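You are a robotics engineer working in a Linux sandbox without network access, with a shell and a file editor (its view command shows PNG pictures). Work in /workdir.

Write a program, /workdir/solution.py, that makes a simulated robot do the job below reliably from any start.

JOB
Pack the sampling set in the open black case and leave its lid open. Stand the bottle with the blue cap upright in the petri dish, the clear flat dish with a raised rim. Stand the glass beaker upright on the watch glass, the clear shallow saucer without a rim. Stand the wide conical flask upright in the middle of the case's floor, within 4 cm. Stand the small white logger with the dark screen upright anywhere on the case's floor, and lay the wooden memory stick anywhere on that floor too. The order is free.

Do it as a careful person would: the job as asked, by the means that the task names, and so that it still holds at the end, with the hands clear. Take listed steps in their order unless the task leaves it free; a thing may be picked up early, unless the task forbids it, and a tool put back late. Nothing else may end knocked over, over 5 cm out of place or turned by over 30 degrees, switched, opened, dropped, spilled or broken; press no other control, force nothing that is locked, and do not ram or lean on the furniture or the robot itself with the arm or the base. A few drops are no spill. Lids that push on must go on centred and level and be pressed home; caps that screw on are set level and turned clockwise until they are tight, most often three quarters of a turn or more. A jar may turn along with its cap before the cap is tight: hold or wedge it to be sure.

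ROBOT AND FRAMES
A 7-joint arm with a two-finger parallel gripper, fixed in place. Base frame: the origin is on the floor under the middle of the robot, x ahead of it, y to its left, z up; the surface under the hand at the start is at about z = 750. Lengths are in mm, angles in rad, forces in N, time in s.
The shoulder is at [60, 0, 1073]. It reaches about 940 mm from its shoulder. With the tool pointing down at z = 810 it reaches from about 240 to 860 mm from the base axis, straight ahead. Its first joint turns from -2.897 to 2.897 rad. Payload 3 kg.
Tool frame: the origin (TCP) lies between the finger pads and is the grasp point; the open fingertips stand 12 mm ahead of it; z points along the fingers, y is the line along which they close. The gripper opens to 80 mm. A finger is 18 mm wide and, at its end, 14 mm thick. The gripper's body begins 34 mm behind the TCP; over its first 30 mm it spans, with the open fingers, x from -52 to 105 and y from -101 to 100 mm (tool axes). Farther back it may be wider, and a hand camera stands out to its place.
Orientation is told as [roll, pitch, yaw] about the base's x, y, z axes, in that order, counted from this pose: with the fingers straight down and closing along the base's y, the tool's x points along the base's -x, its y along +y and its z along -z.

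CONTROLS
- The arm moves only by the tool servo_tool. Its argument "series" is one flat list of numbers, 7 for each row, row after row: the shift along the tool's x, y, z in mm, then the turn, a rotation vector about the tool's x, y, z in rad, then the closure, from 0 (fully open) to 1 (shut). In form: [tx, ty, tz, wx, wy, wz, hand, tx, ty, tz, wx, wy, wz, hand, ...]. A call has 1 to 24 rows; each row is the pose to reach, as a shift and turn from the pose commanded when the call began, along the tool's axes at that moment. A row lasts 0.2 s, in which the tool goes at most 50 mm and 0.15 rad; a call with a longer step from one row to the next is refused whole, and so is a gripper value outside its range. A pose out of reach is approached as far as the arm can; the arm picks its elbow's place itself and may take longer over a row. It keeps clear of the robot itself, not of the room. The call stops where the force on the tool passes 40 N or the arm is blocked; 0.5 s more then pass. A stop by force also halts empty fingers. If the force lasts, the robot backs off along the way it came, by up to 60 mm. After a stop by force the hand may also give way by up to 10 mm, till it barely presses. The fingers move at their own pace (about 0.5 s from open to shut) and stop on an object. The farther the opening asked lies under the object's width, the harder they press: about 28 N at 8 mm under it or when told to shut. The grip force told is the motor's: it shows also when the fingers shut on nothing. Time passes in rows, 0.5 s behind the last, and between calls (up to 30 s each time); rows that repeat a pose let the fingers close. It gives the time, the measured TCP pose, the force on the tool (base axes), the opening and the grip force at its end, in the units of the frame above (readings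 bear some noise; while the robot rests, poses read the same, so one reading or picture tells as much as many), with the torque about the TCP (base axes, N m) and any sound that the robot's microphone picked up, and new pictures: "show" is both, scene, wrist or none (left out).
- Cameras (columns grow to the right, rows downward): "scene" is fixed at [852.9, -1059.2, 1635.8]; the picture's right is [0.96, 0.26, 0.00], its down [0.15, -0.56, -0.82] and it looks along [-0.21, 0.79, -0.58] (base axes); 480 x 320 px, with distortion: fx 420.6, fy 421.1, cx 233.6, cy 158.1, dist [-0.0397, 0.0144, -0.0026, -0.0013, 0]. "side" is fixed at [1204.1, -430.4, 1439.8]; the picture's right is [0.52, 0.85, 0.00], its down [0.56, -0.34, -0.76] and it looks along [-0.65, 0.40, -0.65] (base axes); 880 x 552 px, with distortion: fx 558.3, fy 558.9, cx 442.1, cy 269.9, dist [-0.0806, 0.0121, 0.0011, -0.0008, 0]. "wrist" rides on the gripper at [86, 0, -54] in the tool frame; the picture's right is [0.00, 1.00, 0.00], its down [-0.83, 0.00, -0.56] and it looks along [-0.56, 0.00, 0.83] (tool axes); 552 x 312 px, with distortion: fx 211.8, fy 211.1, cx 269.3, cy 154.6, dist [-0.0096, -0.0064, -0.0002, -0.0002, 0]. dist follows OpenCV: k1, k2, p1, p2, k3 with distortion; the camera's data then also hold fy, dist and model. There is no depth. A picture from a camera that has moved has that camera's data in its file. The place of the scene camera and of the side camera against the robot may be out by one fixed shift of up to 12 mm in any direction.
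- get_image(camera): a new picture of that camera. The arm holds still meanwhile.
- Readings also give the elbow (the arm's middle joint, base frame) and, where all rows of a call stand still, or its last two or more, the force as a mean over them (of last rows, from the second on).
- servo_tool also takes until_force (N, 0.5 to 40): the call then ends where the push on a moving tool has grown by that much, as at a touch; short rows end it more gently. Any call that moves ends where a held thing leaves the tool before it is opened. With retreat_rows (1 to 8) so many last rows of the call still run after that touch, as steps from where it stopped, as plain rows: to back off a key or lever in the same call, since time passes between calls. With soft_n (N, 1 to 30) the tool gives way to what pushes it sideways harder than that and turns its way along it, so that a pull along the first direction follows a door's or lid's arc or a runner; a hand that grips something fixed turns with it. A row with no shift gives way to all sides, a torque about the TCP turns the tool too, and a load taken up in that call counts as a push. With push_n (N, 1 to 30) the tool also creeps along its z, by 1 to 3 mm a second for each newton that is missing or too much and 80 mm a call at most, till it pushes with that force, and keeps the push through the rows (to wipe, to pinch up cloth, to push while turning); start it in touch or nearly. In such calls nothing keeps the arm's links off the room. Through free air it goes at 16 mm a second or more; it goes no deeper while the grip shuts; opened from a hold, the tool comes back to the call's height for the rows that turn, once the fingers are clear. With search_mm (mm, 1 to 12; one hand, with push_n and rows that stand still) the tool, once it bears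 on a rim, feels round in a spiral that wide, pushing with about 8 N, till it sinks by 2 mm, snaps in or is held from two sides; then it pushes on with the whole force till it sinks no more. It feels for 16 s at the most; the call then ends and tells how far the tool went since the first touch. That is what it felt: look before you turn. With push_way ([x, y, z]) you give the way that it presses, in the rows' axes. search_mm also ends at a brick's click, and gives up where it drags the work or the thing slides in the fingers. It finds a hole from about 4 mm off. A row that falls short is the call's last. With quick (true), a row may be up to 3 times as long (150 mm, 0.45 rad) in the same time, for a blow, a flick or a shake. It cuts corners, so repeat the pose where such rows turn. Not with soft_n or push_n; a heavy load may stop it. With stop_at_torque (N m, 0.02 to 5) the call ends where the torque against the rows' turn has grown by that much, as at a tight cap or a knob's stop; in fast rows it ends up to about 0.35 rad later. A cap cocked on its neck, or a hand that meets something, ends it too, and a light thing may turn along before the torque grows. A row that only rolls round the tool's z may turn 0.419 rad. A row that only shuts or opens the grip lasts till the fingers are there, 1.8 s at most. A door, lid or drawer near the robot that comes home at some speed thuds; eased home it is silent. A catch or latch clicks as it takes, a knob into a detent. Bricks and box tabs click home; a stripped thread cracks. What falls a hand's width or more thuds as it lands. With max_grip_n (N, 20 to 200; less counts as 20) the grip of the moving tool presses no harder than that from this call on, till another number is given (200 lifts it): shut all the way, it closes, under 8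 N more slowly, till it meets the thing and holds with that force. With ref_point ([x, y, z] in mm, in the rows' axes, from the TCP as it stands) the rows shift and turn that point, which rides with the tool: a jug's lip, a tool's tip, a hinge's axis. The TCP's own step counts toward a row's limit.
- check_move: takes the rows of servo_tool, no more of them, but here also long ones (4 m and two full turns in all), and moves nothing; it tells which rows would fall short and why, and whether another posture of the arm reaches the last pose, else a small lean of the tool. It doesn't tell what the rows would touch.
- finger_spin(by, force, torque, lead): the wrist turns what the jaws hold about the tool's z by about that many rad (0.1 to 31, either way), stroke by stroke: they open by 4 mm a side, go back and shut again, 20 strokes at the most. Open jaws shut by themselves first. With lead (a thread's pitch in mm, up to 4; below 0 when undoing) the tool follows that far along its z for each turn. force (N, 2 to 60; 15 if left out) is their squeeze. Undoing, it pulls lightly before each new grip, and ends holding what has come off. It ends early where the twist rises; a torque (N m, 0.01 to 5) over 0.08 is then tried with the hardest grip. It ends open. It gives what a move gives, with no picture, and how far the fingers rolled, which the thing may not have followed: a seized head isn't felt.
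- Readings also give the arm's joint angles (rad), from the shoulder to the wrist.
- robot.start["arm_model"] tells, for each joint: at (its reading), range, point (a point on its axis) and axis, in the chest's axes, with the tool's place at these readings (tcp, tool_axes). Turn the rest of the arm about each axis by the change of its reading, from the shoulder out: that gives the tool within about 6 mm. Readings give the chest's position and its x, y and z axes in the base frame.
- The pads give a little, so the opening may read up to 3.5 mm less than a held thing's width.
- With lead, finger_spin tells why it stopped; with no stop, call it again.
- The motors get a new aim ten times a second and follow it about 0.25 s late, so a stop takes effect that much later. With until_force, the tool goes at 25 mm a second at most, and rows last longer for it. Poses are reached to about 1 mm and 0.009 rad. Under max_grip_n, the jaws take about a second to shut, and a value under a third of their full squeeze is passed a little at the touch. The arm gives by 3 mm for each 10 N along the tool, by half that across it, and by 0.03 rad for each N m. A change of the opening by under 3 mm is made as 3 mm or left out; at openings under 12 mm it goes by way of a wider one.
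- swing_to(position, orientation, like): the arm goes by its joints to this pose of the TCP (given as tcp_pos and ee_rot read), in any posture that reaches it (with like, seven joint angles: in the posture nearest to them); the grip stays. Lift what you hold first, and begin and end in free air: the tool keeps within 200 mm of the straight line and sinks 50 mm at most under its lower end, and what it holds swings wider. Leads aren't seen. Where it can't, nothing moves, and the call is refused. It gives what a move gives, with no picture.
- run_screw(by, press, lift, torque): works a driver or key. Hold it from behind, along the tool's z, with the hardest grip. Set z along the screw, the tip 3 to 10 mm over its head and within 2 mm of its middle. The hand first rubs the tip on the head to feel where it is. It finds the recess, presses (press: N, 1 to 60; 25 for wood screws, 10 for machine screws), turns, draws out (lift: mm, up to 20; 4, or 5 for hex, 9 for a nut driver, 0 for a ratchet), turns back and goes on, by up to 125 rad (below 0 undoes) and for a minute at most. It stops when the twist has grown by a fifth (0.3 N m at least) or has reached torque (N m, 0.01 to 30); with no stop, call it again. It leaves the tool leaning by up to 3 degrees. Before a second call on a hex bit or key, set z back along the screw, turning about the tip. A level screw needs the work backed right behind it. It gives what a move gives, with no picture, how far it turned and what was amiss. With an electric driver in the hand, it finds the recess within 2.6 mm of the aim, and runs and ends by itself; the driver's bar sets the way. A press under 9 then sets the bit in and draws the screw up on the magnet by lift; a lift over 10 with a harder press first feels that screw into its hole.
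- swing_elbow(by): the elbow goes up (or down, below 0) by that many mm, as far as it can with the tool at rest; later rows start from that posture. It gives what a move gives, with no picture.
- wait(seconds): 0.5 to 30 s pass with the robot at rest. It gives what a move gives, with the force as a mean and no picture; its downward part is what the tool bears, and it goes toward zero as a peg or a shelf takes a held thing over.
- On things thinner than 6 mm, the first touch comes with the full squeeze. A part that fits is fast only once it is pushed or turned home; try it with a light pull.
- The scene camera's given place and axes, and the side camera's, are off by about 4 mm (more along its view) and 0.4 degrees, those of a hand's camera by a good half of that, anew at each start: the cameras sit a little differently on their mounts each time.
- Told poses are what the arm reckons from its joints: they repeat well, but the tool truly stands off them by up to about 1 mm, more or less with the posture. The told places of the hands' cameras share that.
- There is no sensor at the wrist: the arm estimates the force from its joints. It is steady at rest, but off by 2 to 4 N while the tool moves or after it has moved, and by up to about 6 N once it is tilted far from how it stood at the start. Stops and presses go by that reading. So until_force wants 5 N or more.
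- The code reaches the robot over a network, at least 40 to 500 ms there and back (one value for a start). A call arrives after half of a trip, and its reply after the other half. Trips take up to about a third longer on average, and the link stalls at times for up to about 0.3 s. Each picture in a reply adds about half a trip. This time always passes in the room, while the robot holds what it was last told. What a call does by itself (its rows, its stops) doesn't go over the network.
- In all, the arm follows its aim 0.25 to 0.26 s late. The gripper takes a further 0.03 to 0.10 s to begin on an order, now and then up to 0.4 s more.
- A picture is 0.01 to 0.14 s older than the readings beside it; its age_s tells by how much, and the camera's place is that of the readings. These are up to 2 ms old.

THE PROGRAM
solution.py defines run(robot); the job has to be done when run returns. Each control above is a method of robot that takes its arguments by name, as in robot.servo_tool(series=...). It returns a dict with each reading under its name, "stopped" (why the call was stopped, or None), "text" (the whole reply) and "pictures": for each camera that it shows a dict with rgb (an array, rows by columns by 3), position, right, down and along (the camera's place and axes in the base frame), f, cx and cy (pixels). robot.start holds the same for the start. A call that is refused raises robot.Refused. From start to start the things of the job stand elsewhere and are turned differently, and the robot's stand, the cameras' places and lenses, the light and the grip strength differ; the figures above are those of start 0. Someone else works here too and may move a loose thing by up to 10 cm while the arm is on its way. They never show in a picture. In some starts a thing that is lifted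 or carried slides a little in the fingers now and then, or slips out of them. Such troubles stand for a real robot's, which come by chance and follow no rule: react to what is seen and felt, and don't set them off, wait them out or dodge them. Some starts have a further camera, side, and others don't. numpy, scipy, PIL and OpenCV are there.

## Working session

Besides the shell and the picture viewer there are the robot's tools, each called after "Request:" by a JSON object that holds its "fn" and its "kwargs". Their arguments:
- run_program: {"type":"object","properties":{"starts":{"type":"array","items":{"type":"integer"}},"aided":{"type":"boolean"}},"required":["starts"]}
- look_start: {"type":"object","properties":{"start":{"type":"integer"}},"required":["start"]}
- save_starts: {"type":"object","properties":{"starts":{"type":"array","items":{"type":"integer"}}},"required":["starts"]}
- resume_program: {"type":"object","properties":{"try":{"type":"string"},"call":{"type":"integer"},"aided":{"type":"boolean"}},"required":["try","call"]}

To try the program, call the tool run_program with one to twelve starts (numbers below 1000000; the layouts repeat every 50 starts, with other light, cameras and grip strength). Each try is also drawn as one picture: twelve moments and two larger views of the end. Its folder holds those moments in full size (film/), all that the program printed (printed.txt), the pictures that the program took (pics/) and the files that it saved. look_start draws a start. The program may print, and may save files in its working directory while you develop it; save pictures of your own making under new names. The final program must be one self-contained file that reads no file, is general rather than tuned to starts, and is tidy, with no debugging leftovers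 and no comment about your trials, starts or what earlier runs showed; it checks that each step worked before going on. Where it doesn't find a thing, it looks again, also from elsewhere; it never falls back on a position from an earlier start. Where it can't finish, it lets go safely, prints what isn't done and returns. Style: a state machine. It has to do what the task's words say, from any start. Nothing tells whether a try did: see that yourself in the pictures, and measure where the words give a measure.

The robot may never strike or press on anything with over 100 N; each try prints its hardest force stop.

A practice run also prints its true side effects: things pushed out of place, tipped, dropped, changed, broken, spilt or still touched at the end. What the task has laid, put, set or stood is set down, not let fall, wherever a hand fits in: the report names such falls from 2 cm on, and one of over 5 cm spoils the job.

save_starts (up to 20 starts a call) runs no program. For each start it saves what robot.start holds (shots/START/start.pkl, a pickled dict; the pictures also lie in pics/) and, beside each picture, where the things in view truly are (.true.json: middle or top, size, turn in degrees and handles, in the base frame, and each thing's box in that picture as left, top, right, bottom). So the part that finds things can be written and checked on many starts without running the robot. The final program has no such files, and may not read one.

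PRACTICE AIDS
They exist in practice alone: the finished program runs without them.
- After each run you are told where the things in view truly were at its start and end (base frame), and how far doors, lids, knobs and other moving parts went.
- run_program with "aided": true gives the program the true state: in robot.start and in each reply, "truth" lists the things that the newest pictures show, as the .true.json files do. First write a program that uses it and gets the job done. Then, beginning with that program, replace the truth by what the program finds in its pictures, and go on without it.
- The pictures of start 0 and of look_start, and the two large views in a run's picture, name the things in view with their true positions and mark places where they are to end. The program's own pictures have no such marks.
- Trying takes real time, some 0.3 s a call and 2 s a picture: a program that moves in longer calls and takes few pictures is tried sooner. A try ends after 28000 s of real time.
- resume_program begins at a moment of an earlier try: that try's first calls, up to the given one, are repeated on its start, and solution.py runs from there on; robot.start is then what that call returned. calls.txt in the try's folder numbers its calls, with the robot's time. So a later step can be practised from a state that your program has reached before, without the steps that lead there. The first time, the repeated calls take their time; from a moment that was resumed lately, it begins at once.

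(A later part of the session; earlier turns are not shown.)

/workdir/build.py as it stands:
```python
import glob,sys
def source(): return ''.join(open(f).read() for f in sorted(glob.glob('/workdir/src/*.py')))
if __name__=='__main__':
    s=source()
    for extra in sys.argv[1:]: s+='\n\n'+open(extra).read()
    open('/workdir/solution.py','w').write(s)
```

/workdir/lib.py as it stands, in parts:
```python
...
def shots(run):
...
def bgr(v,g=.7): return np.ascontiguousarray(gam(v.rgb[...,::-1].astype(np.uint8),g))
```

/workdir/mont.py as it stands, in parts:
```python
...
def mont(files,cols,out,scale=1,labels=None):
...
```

Request:
{"fn": "run_program", "kwargs": {"starts": [50,52,55,57,67,68,75,79,85,86], "aided": true}}

```text
start 50: the program ran to its end; ended at 134 s after 93 calls; force stops 0; side effects: none; picture: runs/007_start50/film.png
truly, at the start (base frame, mm): wooden memory stick middle [790.0, 216.0, 851.0], turned 116.0 degrees; tool case top [682.0, -260.0, 754.0], turned -44.0 degrees; room logger middle [930.0, 62.0, 884.0], turned 144.0 degrees; water bottle middle [466.0, 16.0, 818.0], turned -41.0 degrees; petri dish middle [664.0, -149.0, 761.0], turned 46.0 degrees; lab beaker middle [499.0, -83.0, 797.0], turned 38.0 degrees; watch glass middle [793.0, -274.0, 760.0], turned 47.0 degrees; conical flask middle [417.0, -426.0, 822.0], turned 178.0 degrees; cap middle [466.0, 16.0, 879.0], turned -41.0 degrees; tool case lid middle [777.0, -161.0, 933.0], turned to 100.0 degrees (shut 0.0, open 100.0); tool case middle [682.0, -260.0, 770.0], turned -44.0 degrees; small black box middle [745.0, -314.0, 801.0], turned -137.0 degrees; black box lid middle [752.0, -323.0, 804.0], turned -137.0 degrees
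truly, at the end (base frame, mm): wooden memory stick middle [592.0, -262.0, 759.0], turned 16.0 degrees; tool case top [682.0, -260.0, 754.0], turned -44.0 degrees; room logger middle [602.0, -205.0, 792.0], turned -44.0 degrees; water bottle middle [664.0, -149.0, 826.0], turned -119.0 degrees; petri dish middle [664.0, -149.0, 761.0], turned 46.0 degrees; lab beaker middle [499.0, -83.0, 797.0], turned 38.0 degrees; watch glass middle [793.0, -274.0, 760.0], turned 47.0 degrees; conical flask middle [682.0, -260.0, 826.0], turned -149.0 degrees; black box lid middle [752.0, -323.0, 804.0], turned -137.0 degrees; small black box middle [745.0, -314.0, 801.0], turned -137.0 degrees; tool case lid middle [777.0, -161.0, 933.0], turned to 100.0 degrees (shut 0.0, open 100.0); cap middle [664.0, -149.0, 886.0], turned -119.0 degrees; logger key middle [602.0, -205.0, 831.0], slid to -0.0 (shut 0.0, open 2.0); vial cap middle [780.0, -421.0, 782.0], turned -45.0 degrees; vial cap middle [811.0, -391.0, 782.0], turned -45.0 degrees; tool case middle [682.0, -260.0, 770.0], turned -44.0 degrees
truly, parts that move: tool case lid turns from 0 (shut) to 100 (open) degrees: 100 at the start, 100 to 100 on the way, 100 at the end; chromatograph minus key slides from 0 (shut) to 2 (open) mm: -0 at the start, -0 to -0 on the way, -0 at the end; fn key slides from 0 (shut) to 3 (open) mm: -0 at the start, -0 to -0 on the way, -0 at the end; ctrl key slides from 0 (shut) to 3 (open) mm: -0 at the start, -0 to -0 on the way, -0 at the end; alt key slides from 0 (shut) to 3 (open) mm: -0 at the start, -0 to -0 on the way, -0 at the end; backslash key slides from 0 (shut) to 3 (open) mm: -0 at the start, -0 to -0 on the way, -0 at the end; letter z key slides from 0 (shut) to 3 (open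) mm: -0 at the start, -0 to -0 on the way, -0 at the end; shift key slides from 0 (shut) to 3 (open) mm: -0 at the start, -0 to -0 on the way, -0 at the end
no plan beaker

start 52: the program ran to its end; ended at 156 s after 100 calls; force stops 0; side effects: none; picture: runs/007_start52/film.png
truly, at the start (base frame, mm): wooden memory stick middle [361.0, 668.0, 851.0], turned -155.0 degrees; tool case top [597.0, 202.0, 754.0], turned 99.0 degrees; room logger middle [613.0, 722.0, 884.0], turned -12.0 degrees; water bottle middle [371.0, 141.0, 818.0], turned -93.0 degrees; petri dish middle [544.0, 103.0, 761.0], turned -171.0 degrees; lab beaker middle [358.0, 253.0, 797.0], turned 133.0 degrees; watch glass middle [516.0, 281.0, 759.0], turned -171.0 degrees; conical flask middle [395.0, -69.0, 822.0], turned -111.0 degrees; tool case lid middle [461.0, 181.0, 933.0], turned to 100.0 degrees (shut 0.0, open 100.0); cap middle [371.0, 141.0, 879.0], turned -93.0 degrees; 10 mm spanner middle [447.0, 128.0, 753.0], turned -72.0 degrees; tool case middle [597.0, 202.0, 770.0], turned 99.0 degrees; black box lid middle [642.0, 263.0, 789.0], turned -86.0 degrees
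truly, at the end (base frame, mm): wooden memory stick middle [673.0, 133.0, 759.0], turned 54.0 degrees; tool case top [597.0, 202.0, 754.0], turned 99.0 degrees; room logger middle [631.0, 94.0, 792.0], turned 9.0 degrees; water bottle middle [544.0, 102.0, 826.0], turned 174.0 degrees; petri dish middle [544.0, 103.0, 761.0], turned -171.0 degrees; lab beaker middle [515.0, 281.0, 811.0], turned 9.0 degrees; watch glass middle [516.0, 281.0, 759.0], turned -171.0 degrees; conical flask middle [395.0, -69.0, 822.0], turned -111.0 degrees; black box lid middle [642.0, 263.0, 789.0], turned -86.0 degrees; tool case lid middle [460.0, 181.0, 933.0], turned to 100.0 degrees (shut 0.0, open 100.0); small black box middle [643.0, 264.0, 777.0], turned -86.0 degrees; cap middle [544.0, 102.0, 886.0], turned 174.0 degrees; tool case middle [597.0, 202.0, 770.0], turned 99.0 degrees; logger key middle [631.0, 94.0, 831.0], slid to -0.0 (shut 0.0, open 2.0); vial cap middle [800.0, 247.0, 782.0], turned 0.0 degrees; mouse middle [657.0, 462.0, 766.0], turned 11.0 degrees
truly, parts that move: tool case lid turns from 0 (shut) to 100 (open) degrees: 100 at the start, 100 to 100 on the way, 100 at the end; pad zero key slides from 0 (shut) to 3 (open) mm: -0 at the start, -0 to -0 on the way, -0 at the end; pad dot key slides from 0 (shut) to 3 (open) mm: -0 at the start, -0 to -0 on the way, -0 at the end; right key slides from 0 (shut) to 3 (open) mm: -0 at the start, -0 to -0 on the way, -0 at the end; logger key slides from 0 (shut) to 2 (open) mm: -0 at the start, -0 to -0 on the way, -0 at the end; monitor screen turns from 0 (shut) to 14 (open) degrees: -0 at the start, -0 to -0 on the way, -0 at the end; prt key slides from 0 (shut) to 3 (open) mm: -0 at the start, -0 to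 -0 on the way, -0 at the end; function twelve key slides from 0 (shut) to 3 (open) mm: -0 at the start, -0 to -0 on the way, -0 at the end
no plan flask

start 55: the program ran to its end; ended at 162 s after 103 calls; force stops 0; side effects: none; picture: runs/007_start55/film.png
truly, at the start (base frame, mm): wooden memory stick middle [399.0, 678.0, 851.0], turned 13.0 degrees; tool case top [673.0, 137.0, 754.0], turned 99.0 degrees; room logger middle [627.0, 643.0, 884.0], turned 180.0 degrees; water bottle middle [358.0, 135.0, 818.0], turned -25.0 degrees; petri dish middle [620.0, 38.0, 761.0], turned -171.0 degrees; lab beaker middle [366.0, 281.0, 797.0], turned 2.0 degrees; watch glass middle [592.0, 216.0, 759.0], turned -171.0 degrees; conical flask middle [384.0, -230.0, 822.0], turned 86.0 degrees; chromatograph start key middle [-82.0, 343.0, 1163.0], slid to -0.0 (shut 0.0, open 2.0); cap middle [358.0, 135.0, 879.0], turned -25.0 degrees; ctrl key middle [236.0, 422.0, 771.0], slid to -0.0 (shut 0.0, open 3.0); shift key middle [236.0, 441.0, 771.0], slid to -0.0 (shut 0.0, open 3.0); fn key middle [260.0, 422.0, 771.0], slid to -0.0 (shut 0.0, open 3.0); backslash key middle [257.0, 441.0, 771.0], slid to -0.0 (shut 0.0, open 3.0); caps key middle [240.0, 460.0, 771.0], slid to -0.0 (shut 0.0, open 3.0); alt key middle [284.0, 423.0, 771.0], slid to -0.0 (shut 0.0, open 3.0)
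truly, at the end (base frame, mm): wooden memory stick middle [399.0, 678.0, 851.0], turned 13.0 degrees; tool case top [673.0, 137.0, 754.0], turned 99.0 degrees; room logger middle [733.0, 68.0, 792.0], turned -96.0 degrees; water bottle middle [618.0, 33.0, 826.0], turned -80.0 degrees; petri dish middle [619.0, 37.0, 761.0], turned -171.0 degrees; lab beaker middle [591.0, 217.0, 811.0], turned -111.0 degrees; watch glass middle [592.0, 216.0, 759.0], turned -171.0 degrees; conical flask middle [665.0, 136.0, 826.0], turned 99.0 degrees; tool case lid middle [536.0, 116.0, 933.0], turned to 100.0 degrees (shut 0.0, open 100.0); small black box middle [743.0, 209.0, 796.0], turned -84.0 degrees; black box lid middle [761.0, 211.0, 797.0], turned -86.0 degrees; logger key middle [733.0, 68.0, 831.0], slid to -0.0 (shut 0.0, open 2.0); cap middle [618.0, 33.0, 886.0], turned -80.0 degrees; tool case middle [673.0, 137.0, 770.0], turned 99.0 degrees; vial cap middle [850.0, 197.0, 782.0], turned 0.0 degrees; vial cap middle [850.0, 154.0, 782.0], turned 0.0 degrees
truly, parts that move: chromatograph start key slides from 0 (shut) to 2 (open) mm: -0 at the start, -0 to -0 on the way, -0 at the end; ctrl key slides from 0 (shut) to 3 (open) mm: -0 at the start, -0 to -0 on the way, -0 at the end; shift key slides from 0 (shut) to 3 (open) mm: -0 at the start, -0 to -0 on the way, -0 at the end; fn key slides from 0 (shut) to 3 (open) mm: -0 at the start, -0 to -0 on the way, -0 at the end; backslash key slides from 0 (shut) to 3 (open) mm: -0 at the start, -0 to -0 on the way, -0 at the end; caps key slides from 0 (shut) to 3 (open) mm: -0 at the start, -0 to -0 on the way, -0 at the end; alt key slides from 0 (shut) to 3 (open) mm: -0 at the start, -0 to -0 on the way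, -0 at the end; tool case lid turns from 0 (shut) to 100 (open) degrees: 100 at the start, 100 to 100 on the way, 100 at the end
no plan stick

start 57: the program ran to its end; ended at 119 s after 88 calls; force stops 0; side effects: none; picture: runs/007_start57/film.png
truly, at the start (base frame, mm): wooden memory stick middle [759.0, 166.0, 851.0], turned 143.0 degrees; tool case top [576.0, -317.0, 754.0], turned -136.0 degrees; room logger middle [912.0, 42.0, 884.0], turned 83.0 degrees; water bottle middle [337.0, -165.0, 818.0], turned -156.0 degrees; petri dish middle [688.0, -303.0, 761.0], turned -46.0 degrees; lab beaker middle [448.0, -43.0, 797.0], turned 50.0 degrees; watch glass middle [558.0, -428.0, 759.0], turned -46.0 degrees; conical flask middle [219.0, -235.0, 822.0], turned -159.0 degrees; cap middle [337.0, -165.0, 879.0], turned -156.0 degrees
truly, at the end (base frame, mm): wooden memory stick middle [589.0, -216.0, 759.0], turned 44.0 degrees; tool case top [576.0, -317.0, 754.0], turned -136.0 degrees; room logger middle [485.0, -338.0, 792.0], turned -76.0 degrees; water bottle middle [337.0, -165.0, 818.0], turned -156.0 degrees; petri dish middle [688.0, -303.0, 761.0], turned -46.0 degrees; lab beaker middle [558.0, -427.0, 811.0], turned -61.0 degrees; watch glass middle [558.0, -428.0, 759.0], turned -46.0 degrees; conical flask middle [565.0, -306.0, 826.0], turned -121.0 degrees; logger key middle [485.0, -338.0, 831.0], slid to -0.0 (shut 0.0, open 2.0); tool case lid middle [672.0, -416.0, 933.0], turned to 100.0 degrees (shut 0.0, open 100.0); small black box middle [660.0, -320.0, 814.0], turned -132.0 degrees; tool case middle [576.0, -317.0, 770.0], turned -136.0 degrees; black box lid middle [673.0, -332.0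, 817.0], turned -133.0 degrees; cap middle [337.0, -165.0, 879.0], turned -156.0 degrees; 10 mm spanner middle [721.0, -384.0, 753.0], turned 49.0 degrees; vial cap middle [741.0, -453.0, 782.0], turned -45.0 degrees
truly, parts that move: tool case lid turns from 0 (shut) to 100 (open) degrees: 100 at the start, 100 to 100 on the way, 100 at the end; alt key slides from 0 (shut) to 3 (open) mm: -0 at the start, -0 to -0 on the way, -0 at the end; space key slides from 0 (shut) to 3 (open) mm: -0 at the start, -0 to -0 on the way, -0 at the end; fn key slides from 0 (shut) to 3 (open) mm: -0 at the start, -0 to -0 on the way, -0 at the end; letter c key slides from 0 (shut) to 3 (open) mm: -0 at the start, -0 to -0 on the way, -0 at the end; letter x key slides from 0 (shut) to 3 (open) mm: -0 at the start, -0 to -0 on the way, -0 at the end; letter v key slides from 0 (shut) to 3 (open) mm: -0 at the start, -0 to -0 on the way, -0 at the end; letter z key slides from 0 (shut) to 3 (open) mm: -0 at the start, -0 to -0 on the way, -0 at the end
no plan bottle

start 67: the program ran to its end; ended at 135 s after 87 calls; force stops 0; side effects: water bottle/cap is still touched; picture: runs/007_start67/film.png
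truly, at the start (base frame, mm): wooden memory stick middle [413.0, 623.0, 851.0], turned -128.0 degrees; tool case top [641.0, 150.0, 754.0], turned 91.0 degrees; room logger middle [664.0, 620.0, 884.0], turned -174.0 degrees; water bottle middle [414.0, 76.0, 818.0], turned 29.0 degrees; petri dish middle [575.0, 58.0, 761.0], turned -179.0 degrees; lab beaker middle [350.0, 250.0, 797.0], turned -162.0 degrees; watch glass middle [571.0, 238.0, 759.0], turned -179.0 degrees; conical flask middle [490.0, -211.0, 822.0], turned -141.0 degrees; cap middle [414.0, 76.0, 879.0], turned 29.0 degrees; tool case lid middle [503.0, 147.0, 933.0], turned to 100.0 degrees (shut 0.0, open 100.0); 10 mm spanner middle [483.0, 95.0, 753.0], turned -79.0 degrees
truly, at the end (base frame, mm): wooden memory stick middle [691.0, 71.0, 759.0], turned -59.0 degrees; tool case top [641.0, 150.0, 754.0], turned 91.0 degrees; room logger middle [642.0, 55.0, 792.0], turned -74.0 degrees; water bottle middle [414.0, 76.0, 843.0], turned 29.0 degrees; petri dish middle [575.0, 58.0, 761.0], turned -179.0 degrees; lab beaker middle [570.0, 240.0, 811.0], turned -44.0 degrees; watch glass middle [571.0, 238.0, 759.0], turned -179.0 degrees; conical flask middle [490.0, -211.0, 822.0], turned -141.0 degrees; cap middle [414.0, 76.0, 904.0], turned 29.0 degrees; tool case lid middle [503.0, 147.0, 933.0], turned to 100.0 degrees (shut 0.0, open 100.0); 10 mm spanner middle [483.0, 95.0, 753.0], turned -79.0 degrees; tool case middle [641.0, 150.0, 770.0], turned 91.0 degrees; black box lid middle [687.0, 215.0, 789.0], turned -87.0 degrees; small black box middle [688.0, 216.0, 777.0], turned -87.0 degrees; second alt key middle [426.0, 426.0, 771.0], slid to -0.0 (shut 0.0, open 3.0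); sys key middle [450.0, 426.0, 771.0], slid to -0.0 (shut 0.0, open 3.0)
truly, parts that move: tool case lid turns from 0 (shut) to 100 (open) degrees: 100 at the start, 100 to 100 on the way, 100 at the end; logger key slides from 0 (shut) to 2 (open) mm: -0 at the start, -0 to -0 on the way, -0 at the end; second ctrl key slides from 0 (shut) to 3 (open) mm: -0 at the start, -0 to -0 on the way, -0 at the end; left key slides from 0 (shut) to 3 (open) mm: -0 at the start, -0 to -0 on the way, -0 at the end; down key slides from 0 (shut) to 3 (open) mm: -0 at the start, -0 to -0 on the way, -0 at the end; menu key slides from 0 (shut) to 3 (open) mm: -0 at the start, -0 to -0 on the way, -0 at the end; right key slides from 0 (shut) to 3 (open) mm: -0 at the start, -0 to -0 on the way, -0 at the end; monitor screen turns from 0 (shut) to 14 (open) degrees: -0 at the start, -0.1 to -0 on the way, -0.1 at the end
carry stopped bottle None

start 68: the program ran to its end; ended at 153 s after 95 calls; force stops 0; side effects: none; picture: runs/007_start68/film.png
truly, at the start (base frame, mm): wooden memory stick middle [407.0, 619.0, 851.0], turned -177.0 degrees; tool case top [648.0, 205.0, 754.0], turned 1.0 degrees; room logger middle [663.0, 672.0, 884.0], turned -12.0 degrees; water bottle middle [399.0, 34.0, 818.0], turned 3.0 degrees; petri dish middle [556.0, 271.0, 761.0], turned 91.0 degrees; lab beaker middle [379.0, 207.0, 797.0], turned 62.0 degrees; watch glass middle [740.0, 274.0, 760.0], turned 87.0 degrees; conical flask middle [559.0, -189.0, 822.0], turned -132.0 degrees; cap middle [399.0, 34.0, 879.0], turned 3.0 degrees; tool case lid middle [644.0, 343.0, 933.0], turned to 100.0 degrees (shut 0.0, open 100.0); tool case middle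 [648.0, 205.0, 770.0], turned 1.0 degrees; small black box middle [751.0, 204.0, 801.0], turned -94.0 degrees
truly, at the end (base frame, mm): wooden memory stick middle [569.0, 154.0, 759.0], turned 31.0 degrees; tool case top [648.0, 205.0, 754.0], turned 1.0 degrees; room logger middle [650.0, 125.0, 792.0], turned 1.0 degrees; water bottle middle [559.0, 270.0, 826.0], turned -59.0 degrees; petri dish middle [556.0, 271.0, 761.0], turned 91.0 degrees; lab beaker middle [379.0, 207.0, 797.0], turned 62.0 degrees; watch glass middle [740.0, 274.0, 760.0], turned 87.0 degrees; conical flask middle [647.0, 205.0, 826.0], turned -105.0 degrees; logger key middle [650.0, 125.0, 831.0], slid to -0.0 (shut 0.0, open 2.0); small black box middle [751.0, 204.0, 801.0], turned -94.0 degrees; black box lid middle [767.0, 203.0, 802.0], turned -94.0 degrees; tool case lid middle [644.0, 343.0, 933.0], turned to 100.0 degrees (shut 0.0, open 100.0); cap middle [559.0, 270.0, 886.0], turned -59.0 degrees; vial cap middle [850.0, 154.0, 782.0], turned 0.0 degrees; tool case middle [648.0, 205.0, 770.0], turned 1.0 degrees; vial cap middle [850.0, 197.0, 782.0], turned 0.0 degrees
truly, parts that move: tool case lid turns from 0 (shut) to 100 (open) degrees: 100 at the start, 100 to 100 on the way, 100 at the end; left key slides from 0 (shut) to 3 (open) mm: -0 at the start, -0 to -0 on the way, -0 at the end; down key slides from 0 (shut) to 3 (open) mm: -0 at the start, -0 to -0 on the way, -0 at the end; second ctrl key slides from 0 (shut) to 3 (open) mm: -0 at the start, -0 to -0 on the way, -0 at the end; right key slides from 0 (shut) to 3 (open) mm: -0 at the start, -0 to -0 on the way, -0 at the end; menu key slides from 0 (shut) to 3 (open) mm: -0 at the start, -0 to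 -0 on the way, -0 at the end; sys key slides from 0 (shut) to 3 (open) mm: -0 at the start, -0 to -0 on the way, -0 at the end; monitor screen turns from 0 (shut) to 14 (open) degrees: -0 at the start, -0.1 to -0 on the way, -0.1 at the end
no plan beaker

start 75: the program ran to its end; ended at 145 s after 100 calls; force stops 0; side effects: none; picture: runs/007_start75/film.png
truly, at the start (base frame, mm): wooden memory stick middle [466.0, 599.0, 851.0], turned 86.0 degrees; tool case top [691.0, 148.0, 754.0], turned 93.0 degrees; room logger middle [663.0, 672.0, 884.0], turned -12.0 degrees; water bottle middle [447.0, 133.0, 818.0], turned -143.0 degrees; petri dish middle [627.0, 55.0, 761.0], turned -177.0 degrees; lab beaker middle [363.0, 250.0, 797.0], turned -106.0 degrees; watch glass middle [619.0, 235.0, 759.0], turned -177.0 degrees; conical flask middle [542.0, -148.0, 822.0], turned 126.0 degrees; cap middle [447.0, 133.0, 879.0], turned -143.0 degrees; tool case lid middle [553.0, 141.0, 933.0], turned to 100.0 degrees (shut 0.0, open 100.0); 10 mm spanner middle [535.0, 89.0, 753.0], turned -78.0 degrees; space key middle [355.0, 424.0, 771.0], slid to -0.0 (shut 0.0, open 3.0); second alt key middle [426.0, 426.0, 771.0], slid to -0.0 (shut 0.0, open 3.0); alt key middle [284.0, 423.0, 771.0], slid to -0.0 (shut 0.0, open 3.0); sys key middle [450.0, 426.0, 771.0], slid to -0.0 (shut 0.0, open 3.0); fn key middle [260.0, 422.0, 771.0], slid to -0.0 (shut 0.0, open 3.0)
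truly, at the end (base frame, mm): wooden memory stick middle [712.0, 68.0, 759.0], turned 3.0 degrees; tool case top [691.0, 148.0, 754.0], turned 93.0 degrees; room logger middle [663.0, 672.0, 884.0], turned -12.0 degrees; water bottle middle [628.0, 56.0, 826.0], turned 48.0 degrees; petri dish middle [628.0, 55.0, 761.0], turned -177.0 degrees; lab beaker middle [619.0, 234.0, 811.0], turned 153.0 degrees; watch glass middle [619.0, 235.0, 759.0], turned -177.0 degrees; conical flask middle [667.0, 147.0, 826.0], turned 48.0 degrees; small black box middle [744.0, 209.0, 813.0], turned -87.0 degrees; black box lid middle [760.0, 210.0, 815.0], turned -87.0 degrees; tool case lid middle [553.0, 141.0, 933.0], turned to 100.0 degrees (shut 0.0, open 100.0); cap middle [628.0, 56.0, 886.0], turned 48.0 degrees; vial cap middle [850.0, 197.0, 782.0], turned 0.0 degrees; tool case middle [691.0, 148.0, 770.0], turned 93.0 degrees; vial cap middle [850.0, 154.0, 782.0], turned 0.0 degrees; sample vial middle [850.0, 154.0, 768.0], turned 0.0 degrees
truly, parts that move: tool case lid turns from 0 (shut) to 100 (open) degrees: 100 at the start, 100 to 100 on the way, 100 at the end; space key slides from 0 (shut) to 3 (open) mm: -0 at the start, -0 to -0 on the way, -0 at the end; second alt key slides from 0 (shut) to 3 (open) mm: -0 at the start, -0 to -0 on the way, -0 at the end; alt key slides from 0 (shut) to 3 (open) mm: -0 at the start, -0 to -0 on the way, -0 at the end; sys key slides from 0 (shut) to 3 (open) mm: -0 at the start, -0 to -0 on the way, -0 at the end; fn key slides from 0 (shut) to 3 (open) mm: -0 at the start, -0 to -0 on the way, -0 at the end; monitor screen turns from 0 (shut) to 14 (open) degrees: -0 at the start, -0 to -0 on the way, -0 at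 the end; prt key slides from 0 (shut) to 3 (open) mm: -0 at the start, -0 to -0 on the way, -0 at the end
no plan logger

start 79: the program ran to its end; ended at 181 s after 115 calls; force stops 0; side effects: none; picture: runs/007_start79/film.png
truly, at the start (base frame, mm): wooden memory stick middle [800.0, 131.0, 851.0], turned 4.0 degrees; tool case top [576.0, -310.0, 754.0], turned 38.0 degrees; room logger middle [885.0, 75.0, 884.0], turned 103.0 degrees; water bottle middle [303.0, -228.0, 818.0], turned -3.0 degrees; petri dish middle [463.0, -311.0, 761.0], turned 128.0 degrees; lab beaker middle [411.0, -45.0, 797.0], turned -29.0 degrees; watch glass middle [605.0, -201.0, 759.0], turned 128.0 degrees; conical flask middle [119.0, -359.0, 822.0], turned -112.0 degrees; space key middle [551.0, 120.0, 771.0], slid to -0.0 (shut 0.0, open 3.0); letter b key middle [563.0, 135.0, 771.0], slid to -0.0 (shut 0.0, open 3.0); letter n key middle [576.0, 122.0, 771.0], slid to -0.0 (shut 0.0, open 3.0); letter v key middle [549.0, 148.0, 771.0], slid to -0.0 (shut 0.0, open 3.0); letter m key middle [590.0, 109.0, 771.0], slid to -0.0 (shut 0.0, open 3.0); second alt key middle [603.0, 71.0, 771.0], slid to -0.0 (shut 0.0, open 3.0); letter c key middle [535.0, 161.0, 771.0], slid to -0.0 (shut 0.0, open 3.0); comma key middle [604.0, 96.0, 771.0], slid to -0.0 (shut 0.0, open 3.0)
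truly, at the end (base frame, mm): wooden memory stick middle [553.0, -409.0, 759.0], turned 173.0 degrees; tool case top [576.0, -310.0, 754.0], turned 38.0 degrees; room logger middle [498.0, -391.0, 792.0], turned 128.0 degrees; water bottle middle [459.0, -314.0, 826.0], turned 83.0 degrees; petri dish middle [462.0, -311.0, 761.0], turned 128.0 degrees; lab beaker middle [607.0, -201.0, 811.0], turned 158.0 degrees; watch glass middle [605.0, -201.0, 759.0], turned 128.0 degrees; conical flask middle [565.0, -309.0, 826.0], turned -112.0 degrees; small black box middle [669.0, -307.0, 815.0], turned -130.0 degrees; black box lid middle [683.0, -320.0, 817.0], turned -132.0 degrees; tool case lid middle [491.0, -200.0, 933.0], turned to 100.0 degrees (shut 0.0, open 100.0); cap middle [459.0, -314.0, 886.0], turned 83.0 degrees; vial cap middle [740.0, -390.0, 782.0], turned -45.0 degrees; tool case middle [576.0, -310.0, 770.0], turned 38.0 degrees; vial cap middle [710.0, -421.0, 782.0], turned -45.0 degrees; logger key middle [498.0, -391.0, 831.0], slid to -0.0 (shut 0.0, open 2.0)
truly, parts that move: space key slides from 0 (shut) to 3 (open) mm: -0 at the start, -0 to -0 on the way, -0 at the end; letter b key slides from 0 (shut) to 3 (open) mm: -0 at the start, -0 to -0 on the way, -0 at the end; letter n key slides from 0 (shut) to 3 (open) mm: -0 at the start, -0 to -0 on the way, -0 at the end; letter v key slides from 0 (shut) to 3 (open) mm: -0 at the start, -0 to -0 on the way, -0 at the end; letter m key slides from 0 (shut) to 3 (open) mm: -0 at the start, -0 to -0 on the way, -0 at the end; second alt key slides from 0 (shut) to 3 (open) mm: -0 at the start, -0 to -0 on the way, -0 at the end; letter c key slides from 0 (shut) to 3 (open) mm: -0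 at the start, -0 to -0 on the way, -0 at the end; comma key slides from 0 (shut) to 3 (open) mm: -0 at the start, -0 to -0 on the way, -0 at the end

start 85: the program ran to its end; ended at 208 s after 121 calls; force stops 0; side effects: none; picture: runs/007_start85/film.png
truly, at the start (base frame, mm): wooden memory stick middle [390.0, 725.0, 851.0], turned 90.0 degrees; tool case top [603.0, 221.0, 754.0], turned 171.0 degrees; room logger middle [606.0, 721.0, 884.0], turned 109.0 degrees; water bottle middle [336.0, 155.0, 818.0], turned 65.0 degrees; petri dish middle [681.0, 139.0, 761.0], turned -99.0 degrees; lab beaker middle [311.0, 309.0, 797.0], turned -75.0 degrees; watch glass middle [503.0, 169.0, 759.0], turned -99.0 degrees; conical flask middle [562.0, -26.0, 822.0], turned 161.0 degrees; tool case lid middle [580.0, 85.0, 933.0], turned to 100.0 degrees (shut 0.0, open 100.0); cap middle [336.0, 155.0, 879.0], turned 65.0 degrees; 10 mm spanner middle [628.0, 56.0, 753.0], turned -3.0 degrees; tool case middle [603.0, 221.0, 770.0], turned 171.0 degrees; small black box middle [747.0, 318.0, 832.0], turned -92.0 degrees
truly, at the end (base frame, mm): wooden memory stick middle [550.0, 294.0, 759.0], turned 111.0 degrees; tool case top [603.0, 221.0, 754.0], turned 171.0 degrees; room logger middle [677.0, 274.0, 792.0], turned 66.0 degrees; water bottle middle [681.0, 139.0, 826.0], turned 81.0 degrees; petri dish middle [681.0, 139.0, 761.0], turned -99.0 degrees; lab beaker middle [502.0, 170.0, 811.0], turned -69.0 degrees; watch glass middle [503.0, 169.0, 759.0], turned -99.0 degrees; conical flask middle [595.0, 222.0, 826.0], turned -54.0 degrees; logger key middle [677.0, 274.0, 831.0], slid to -0.0 (shut 0.0, open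 2.0); cap middle [681.0, 139.0, 886.0], turned 81.0 degrees; tool case lid middle [580.0, 85.0, 933.0], turned to 100.0 degrees (shut 0.0, open 100.0); small black box middle [747.0, 318.0, 832.0], turned -95.0 degrees; tool case middle [603.0, 221.0, 770.0], turned 171.0 degrees; black box lid middle [763.0, 317.0, 834.0], turned -95.0 degrees; down key middle [545.0, 529.0, 771.0], slid to -0.0 (shut 0.0, open 3.0); right key middle [564.0, 529.0, 771.0], slid to -0.0 (shut 0.0, open 3.0)
truly, parts that move: tool case lid turns from 0 (shut) to 100 (open) degrees: 100 at the start, 100 to 100 on the way, 100 at the end; monitor screen turns from 0 (shut) to 14 (open) degrees: -0 at the start, -0 to -0 on the way, -0 at the end; function twelve key slides from 0 (shut) to 3 (open) mm: -0 at the start, -0 to -0 on the way, -0 at the end; function eleven key slides from 0 (shut) to 3 (open) mm: -0 at the start, -0 to -0 on the way, -0 at the end; prt key slides from 0 (shut) to 3 (open) mm: -0 at the start, -0 to -0 on the way, -0 at the end; function ten key slides from 0 (shut) to 3 (open) mm: -0 at the start, -0 to -0 on the way, -0 at the end; logger key slides from 0 (shut) to 2 (open) mm: -0 at the start, -0 to -0 on the way, -0 at the end; pad zero key slides from 0 (shut) to 3 (open) mm: -0 at the start, -0 to -0 on the way, -0 at the end

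start 86: the program ran to its end; ended at 152 s after 100 calls; force stops 0; side effects: none; picture: runs/007_start86/film.png
truly, at the start (base frame, mm): wooden memory stick middle [787.0, 212.0, 851.0], turned -10.0 degrees; tool case top [603.0, -238.0, 754.0], turned 44.0 degrees; room logger middle [889.0, 120.0, 884.0], turned 50.0 degrees; water bottle middle [407.0, -161.0, 818.0], turned -52.0 degrees; petri dish middle [491.0, -251.0, 761.0], turned 134.0 degrees; lab beaker middle [491.0, -23.0, 797.0], turned 180.0 degrees; watch glass middle [621.0, -127.0, 759.0], turned 134.0 degrees; conical flask middle [194.0, -248.0, 822.0], turned 75.0 degrees; tool case lid middle [508.0, -138.0, 933.0], turned to 100.0 degrees (shut 0.0, open 100.0); cap middle [407.0, -161.0, 879.0], turned -52.0 degrees; 10 mm spanner middle [461.0, -167.0, 753.0], turned -127.0 degrees; tool case middle [603.0, -238.0, 770.0], turned 44.0 degrees; black box lid middle [678.0, -229.0, 789.0], turned -142.0 degrees
truly, at the end (base frame, mm): wooden memory stick middle [590.0, -340.0, 759.0], turned 179.0 degrees; tool case top [603.0, -238.0, 754.0], turned 43.0 degrees; room logger middle [555.0, -327.0, 792.0], turned 88.0 degrees; water bottle middle [490.0, -250.0, 826.0], turned 163.0 degrees; petri dish middle [491.0, -251.0, 761.0], turned 133.0 degrees; lab beaker middle [620.0, -127.0, 811.0], turned -17.0 degrees; watch glass middle [621.0, -127.0, 759.0], turned 133.0 degrees; conical flask middle [194.0, -248.0, 822.0], turned 75.0 degrees; black box lid middle [678.0, -229.0, 789.0], turned -142.0 degrees; small black box middle [678.0, -229.0, 777.0], turned -143.0 degrees; tool case lid middle [508.0, -138.0, 933.0], turned to 100.0 degrees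 (shut 0.0, open 100.0); mouse middle [827.0, -103.0, 766.0], turned -34.0 degrees; tool case middle [603.0, -238.0, 770.0], turned 43.0 degrees; mouse left button middle [828.0, -75.0, 774.0], slid to -0.0 (shut 0.0, open 1.0); cap middle [490.0, -250.0, 886.0], turned 163.0 degrees; mouse wheel middle [843.0, -78.0, 775.0], turned to -0.0 degrees (shut 0.0, open 360.0)
truly, parts that move: tool case lid turns from 0 (shut) to 100 (open) degrees: 100 at the start, 100 to 100 on the way, 100 at the end; chromatograph plus key slides from 0 (shut) to 2 (open) mm: -0 at the start, -0 to -0 on the way, -0 at the end; alt key slides from 0 (shut) to 3 (open) mm: -0 at the start, -0 to -0 on the way, -0 at the end; fn key slides from 0 (shut) to 3 (open) mm: -0 at the start, -0 to -0 on the way, -0 at the end; ctrl key slides from 0 (shut) to 3 (open) mm: -0 at the start, -0 to -0 on the way, -0 at the end; space key slides from 0 (shut) to 3 (open) mm: -0 at the start, -0 to -0 on the way, -0 at the end; letter x key slides from 0 (shut) to 3 (open) mm: -0 at the start, -0 to -0 on the way, -0 at the end; logger key slides from 0 (shut) to 2 (open) mm: -0 at the start, -0 to -0 on the way, -0 at the end
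no plan flask
```

```bash
cd /workdir
grep -h -E "MOVED|REFUSED|lost|no view|RESULT" runs/007*/log.txt | cut -c1-200 | grep -v RESULT; grep -E "RESULT (beaker|bottle)" runs/007*/log.txt | cut -d: -f1,2 | cut -c10-; grep -E "carry" runs/007_start67/log.txt | cut -c1-250; for s in 52 55 67 75 86; do grep -h "stopped" runs/007_start$s/log.txt | grep -v "as much as was asked" | cut -c1-250; done; grep -E "bottle (down|set)|^down|held.*bottle" runs/007_start55/log.txt | cut -c1-200
```

```text
REFUSED swing_to it found no way there; nothing moved
MOVED conical flask [ 559.  -189.   750.    -2.3] [ 549.  -132.   750.    -2.3]
MOVED lab beaker [311.  309.  750.   -1.3] [355.  389.  750.   -1.3]
start50/log.txt:RESULT bottle [0. 0.] [758.0, 894.0] 0
start52/log.txt:RESULT beaker [-1.  0.] [762.0, 859.0] 1
start52/log.txt:RESULT bottle [ 0. -1.] [758.0, 894.0] 0
start55/log.txt:RESULT beaker [-1.  1.] [762.0, 859.0] 1
start55/log.txt:RESULT bottle [-2. -5.] [758.0, 894.0] 0
start57/log.txt:RESULT beaker [0. 1.] [763.0, 859.0] 0
start67/log.txt:RESULT beaker [-1.  2.] [762.0, 859.0] 1
start68/log.txt:RESULT bottle [ 3. -1.] [758.0, 894.0] 0
start75/log.txt:RESULT beaker [ 0. -1.] [762.0, 859.0] 1
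start75/log.txt:RESULT bottle [0. 1.] [758.0, 894.0] 0
start79/log.txt:RESULT beaker [2. 0.] [763.0, 858.0] 0
start79/log.txt:RESULT bottle [-4. -3.] [758.0, 894.0] 0
start85/log.txt:RESULT beaker [-1.  1.] [762.0, 859.0] 1
start85/log.txt:RESULT bottle [0. 0.] [758.0, 894.0] 0
start86/log.txt:RESULT beaker [-1.  0.] [762.0, 859.0] 1
start86/log.txt:RESULT bottle [-1.  1.] [758.0, 894.0] 0
23 stick carry swing_to 35.1 [566.9, 412.8, 963.7] [-0.5, 0.8, 1.9] 63.0 21.7  
24 stick carry swing_to 36.8 [710.5, 120.2, 879.5] [-0.5, -0.7, 1.2] 63.0 21.4  
25 stick carry swing_to 39.6 [690.5, 70.4, 841.5] [-0.8, -0.3, 0.2] 63.2 21.5  
26 stick carry get_image {'camera': 'wrist'}
42 logger carry swing_to 66.0 [677.1, 586.4, 1036.8] [-0.2, 0.0, 0.5] 27.8 22.1  
43 logger carry swing_to 68.6 [655.8, 426.8, 1070.9] [0.1, 0.4, -0.1] 27.8 21.7  
44 logger carry swing_to 71.2 [645.9, 42.7, 883.5] [-1.2, -0.5, -0.3] 27.8 22.1  
45 logger carry get_image {'camera': 'wrist'}
63 beaker carry swing_to 98.9 [320.2, 286.4, 920.3] [-0.1, 0.0, -0.9] 68.2 21.8  
64 beaker carry swing_to 101.6 [362.2, 469.7, 1113.7] [-1.8, -0.6, -0.7] 68.2 22.5  
65 beaker carry swing_to 103.7 [637.9, 306.9, 1032.4] [-0.8, -1.1, 0.9] 68.2 22.0  
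66 beaker carry swing_to 106.0 [585.0, 238.0, 918.7] [-1.2, -0.2, 0.6] 68.2 21.9  
67 beaker carry get_image {'camera': 'wrist'}
85 bottle carry get_image {'camera': 'wrist'}
86 bottle carry get_image {'camera': 'scene'}
down [0.6 0.4 0.4]
down [-0.2  0.1 -0.2]
held {'name': 'water bottle', 'centre': [358.0, 134.0, 843.0], 'size': [70.0, 70.0, 136.0], 'yaw': -25.0, 'tilt': 0, 'foot_top_z': [775.0, 911.0]}
held {'name': 'water bottle', 'centre': [634.0, 41.0, 896.0], 'size': [70.0, 70.0, 136.0], 'yaw': -81.0, 'tilt': 0, 'foot_top_z': [827.0, 964.0]}
74 bottle down servo_tool 116.4 [620.4, 38.3, 903.7] [-0.2, 0.8, -3.4] 45.4 24.1  
75 bottle down get_image {'camera': 'wrist'}
held {'name': 'water bottle', 'centre': [619.0, 39.0, 842.0], 'size': [70.0, 70.0, 136.0], 'yaw': -81.0, 'tilt': 0, 'foot_top_z': [774.0, 910.0]} [620.   38.  756.   -1.4]
76 bottle down servo_tool 119.9 [619.6, 38.2, 887.7] [0.3, 0.7, -2.0] 45.4 24.3 stopped in row 12: the force on the tool changed by as much as was asked; the commanded pose now lies on the row's line,
down [-0.4  0.2  1.7]
77 bottle set servo_tool 121.0 [619.7, 38.2, 887.8] [0.3, 0.9, 0.8] 76.3 0.1  ['mean force: [0.28, 0.9, 0.16]']
78 bottle set servo_tool 122.9 [642.5, 36.0, 949.0] [1.0, 0.7, -1.4] 76.3 0.0  
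down [ 0.4 -0.   0.2]
```

```bash
cd /workdir && cat > t6.py <<'EOF'
from lib import *
ims=[];lab=[]
for r in sys.argv[1:]:
    S=[x for x in shots(r) if x['tag']=='case']
    ims+=[bgr(x['view'],.55) for x in S]+[np.zeros((312,552,3),np.uint8)]*(3-len(S));lab+=[r]*3
mont(ims,3,'v/a.png',labels=lab)
EOF
python t6.py 007_start50 007_start52 007_start57 007_start68 007_start86
```

```text
(no output)
```

View /workdir/v/a.png

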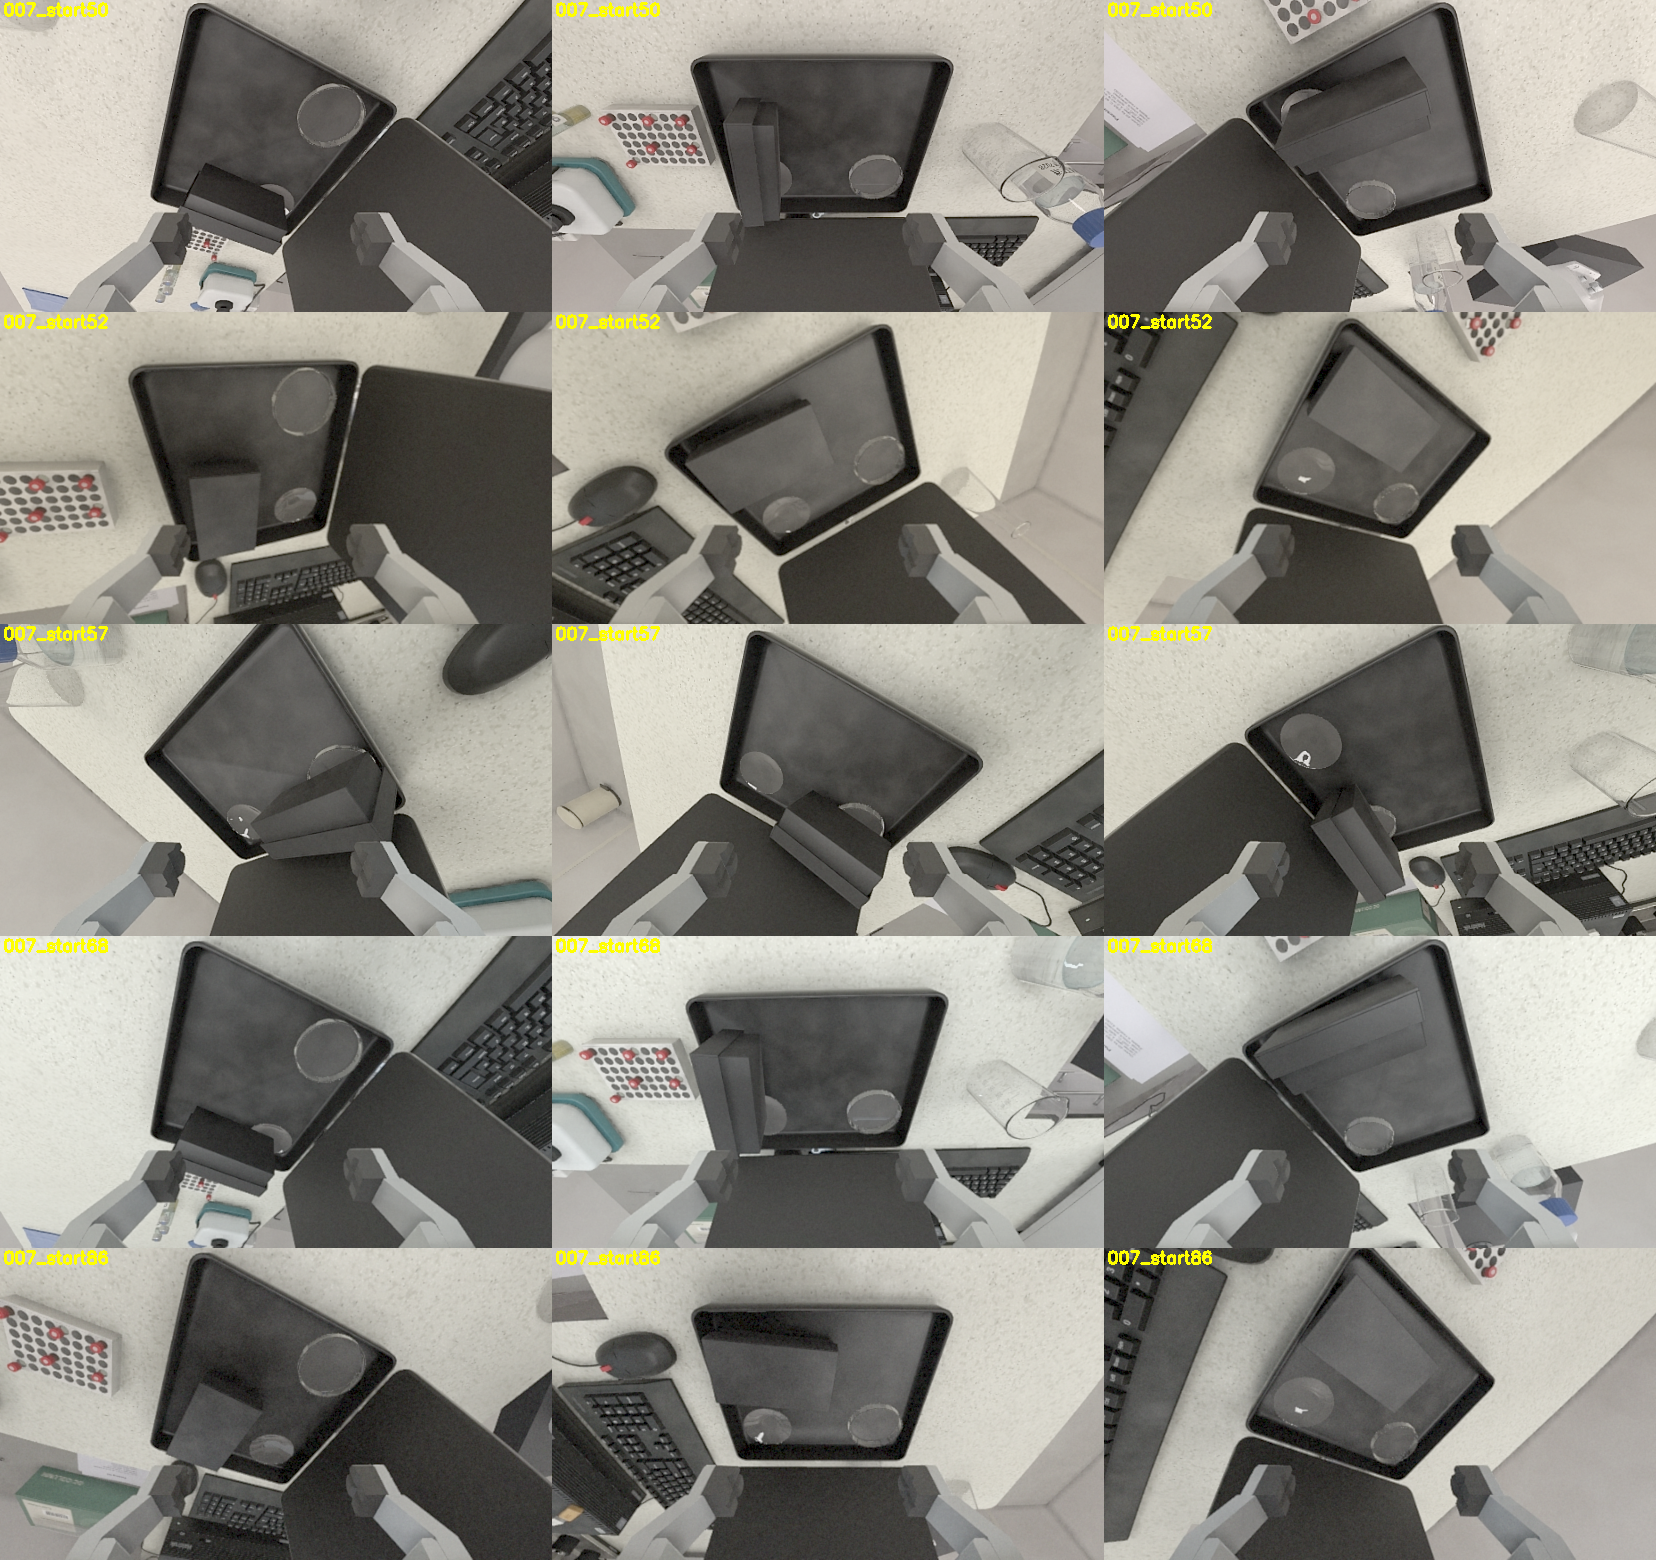

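```bash
cd /workdir && grep -B7 -A3 MOVED runs/007_start68/log.txt | cut -c1-150;echo; grep -B7 -A3 MOVED runs/007_start85/log.txt | cut -c1-150; cat > t6.py <<'EOF'
from lib import *
for r,name in (('007_start68','conical flask'),('007_start85','lab beaker')):
    print([(x['n'],x['tag'],x['truth'][name]['centre'][:2]) for x in shots(r) if name in x['truth']][:24])
log=pickle.load(open('runs/007_start67/log.pkl','rb'))
for n,a,r,t in log[76:86]:
    if 'time' in r: print(n,t,r['joint angles'],r['tcp_pos'])
EOF
python t6.py; tail -n 5 runs/007_start67/calls.txt
```

```text
71 bottle left get_image {'camera': 'wrist'}
left {'name': 'water bottle', 'centre': [559.0, 270.0, 826.0], 'size': [70.0, 70.0, 136.0], 'yaw': -59.0, 'tilt': 0, 'foot_top_z': [758.0, 894.0]}
RESULT bottle [ 3. -1.] [758.0, 894.0] 0
flask [ -0.   -0.  126.    3.7   0. ] 33
72 flask pre swing_to 118.0 [558.8, -188.3, 941.2] [1.3, 0.8, 0.4] 76.4 0.1  
73 flask pre servo_tool 119.2 [558.9, -188.2, 941.3] [1.2, 0.8, 0.6] 70.4 0.1  ['mean force: [1.31, 0.85, 0.53]']
74 flask pre get_image {'camera': 'wrist'}
MOVED conical flask [ 559.  -189.   750.    -2.3] [ 549.  -132.   750.    -2.3]
flask [ -0.   -0.  126.    3.9   0. ] 33
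75 flask pre swing_to 123.2 [549.0, -132.3, 940.9] [-0.1, 0.0, -1.2] 70.4 0.0  
76 flask pre get_image {'camera': 'wrist'}

52 logger left get_image {'camera': 'wrist'}
left {'name': 'room logger', 'centre': [677.0, 274.0, 792.0], 'size': [68.0, 28.0, 76.0], 'yaw': 66.0, 'tilt': 0, 'foot_top_z': [754.0, 830.0]}
RESULT logger [ 0.8 -0.2] [754.0, 830.0] 0
beaker [ 0.  -0.  82.3  5.5 -0.4] 69
53 beaker pre swing_to 89.8 [468.0, 340.6, 938.3] [0.8, -0.2, -0.8] 79.8 0.0  
54 beaker pre swing_to 92.8 [323.4, 329.7, 893.2] [-0.8, 0.6, 0.4] 79.8 0.1  
55 beaker pre get_image {'camera': 'wrist'}
MOVED lab beaker [311.  309.  750.   -1.3] [355.  389.  750.   -1.3]
beaker [ 0.  -0.  82.3  5.5 -0.4] 69
56 beaker pre swing_to 95.9 [366.6, 410.9, 892.7] [-0.8, 0.2, -0.9] 79.8 0.1  
57 beaker pre get_image {'camera': 'wrist'}
[(0, 'start', [559.0, -189.0]), (0, 'start', [559.0, -189.0]), (0, 'start', [559.0, -189.0]), (2, 'bench', [559.0, -189.0]), (4, 'bench', [559.0, -189.0]), (7, 'pc', [559.0, -189.0]), (10, 'case', [559.0, -189.0]), (12, 'case', [559.0, -189.0]), (14, 'case', [559.0, -189.0]), (15, 'fixed', [559.0, -189.0]), (19, 'stick pre', [559.0, -189.0]), (24, 'stick lift', [559.0, -189.0]), (28, 'stick carry', [559.0, -189.0]), (30, 'stick down', [559.0, -189.0]), (34, 'stick left', [559.0, -189.0]), (39, 'logger pre', [559.0, -189.0]), (44, 'logger lift', [559.0, -189.0]), (48, 'logger carry', [559.0, -189.0]), (50, 'logger down', [559.0, -189.0]), (54, 'logger left', [559.0, -189.0]), (57, 'bottle pre', [559.0, -189.0]), (62, 'bottle lift', [559.0, -189.0]), (65, 'bottle carry', [559.0, -189.0]), (67, 'bottle down', [559.0, -189.0])]
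[(0, 'start', [311.0, 309.0]), (0, 'start', [311.0, 309.0]), (0, 'start', [311.0, 309.0]), (2, 'bench', [311.0, 309.0]), (4, 'bench', [311.0, 309.0]), (7, 'pc', [311.0, 309.0]), (9, 'case', [311.0, 309.0]), (11, 'case', [311.0, 309.0]), (15, 'case', [311.0, 309.0]), (16, 'fixed', [311.0, 309.0]), (20, 'stick pre', [311.0, 309.0]), (25, 'stick lift', [311.0, 309.0]), (28, 'stick carry', [311.0, 309.0]), (30, 'stick down', [311.0, 309.0]), (34, 'stick left', [311.0, 309.0]), (38, 'logger pre', [311.0, 309.0]), (43, 'logger lift', [311.0, 309.0]), (46, 'logger carry', [311.0, 309.0]), (48, 'logger down', [311.0, 309.0]), (52, 'logger left', [311.0, 309.0]), (55, 'beaker pre', [355.0, 389.0]), (57, 'beaker pre', [355.0, 389.0]), (62, 'beaker lift', [354.0, 389.0]), (65, 'beaker carry', [504.0, 183.0])]
swing_to bottle pre [0.553, -0.871, -0.325, 2.864, -0.752, 1.223, 0.703] [366.5, -8.4, 1050.2]
swing_to bottle pre [1.114, -0.682, -0.901, 2.913, -1.201, 0.845, 1.731] [394.4, 87.6, 941.1]
servo_tool bottle pre [1.112, -0.682, -0.901, 2.913, -1.201, 0.843, 1.73] [394.3, 87.5, 941.1]
servo_tool bottle in [1.152, -0.51, -1.011, 2.889, -1.29, 0.679, 1.792] [405.2, 81.6, 908.2]
servo_tool bottle in [1.234, -0.337, -1.138, 2.855, -1.363, 0.52, 1.864] [413.8, 76.1, 880.0]
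servo_tool bottle in [1.234, -0.337, -1.136, 2.855, -1.363, 0.52, 1.864] [413.7, 76.1, 880.1]
servo_tool bottle lift [1.161, -0.48, -1.042, 2.869, -1.297, 0.651, 1.777] [413.9, 75.8, 905.5]
82 132.0 s servo_tool
83 133.5 s servo_tool
84 133.7 s get_image
85 134.5 s get_image
86 134.9 s get_image
```

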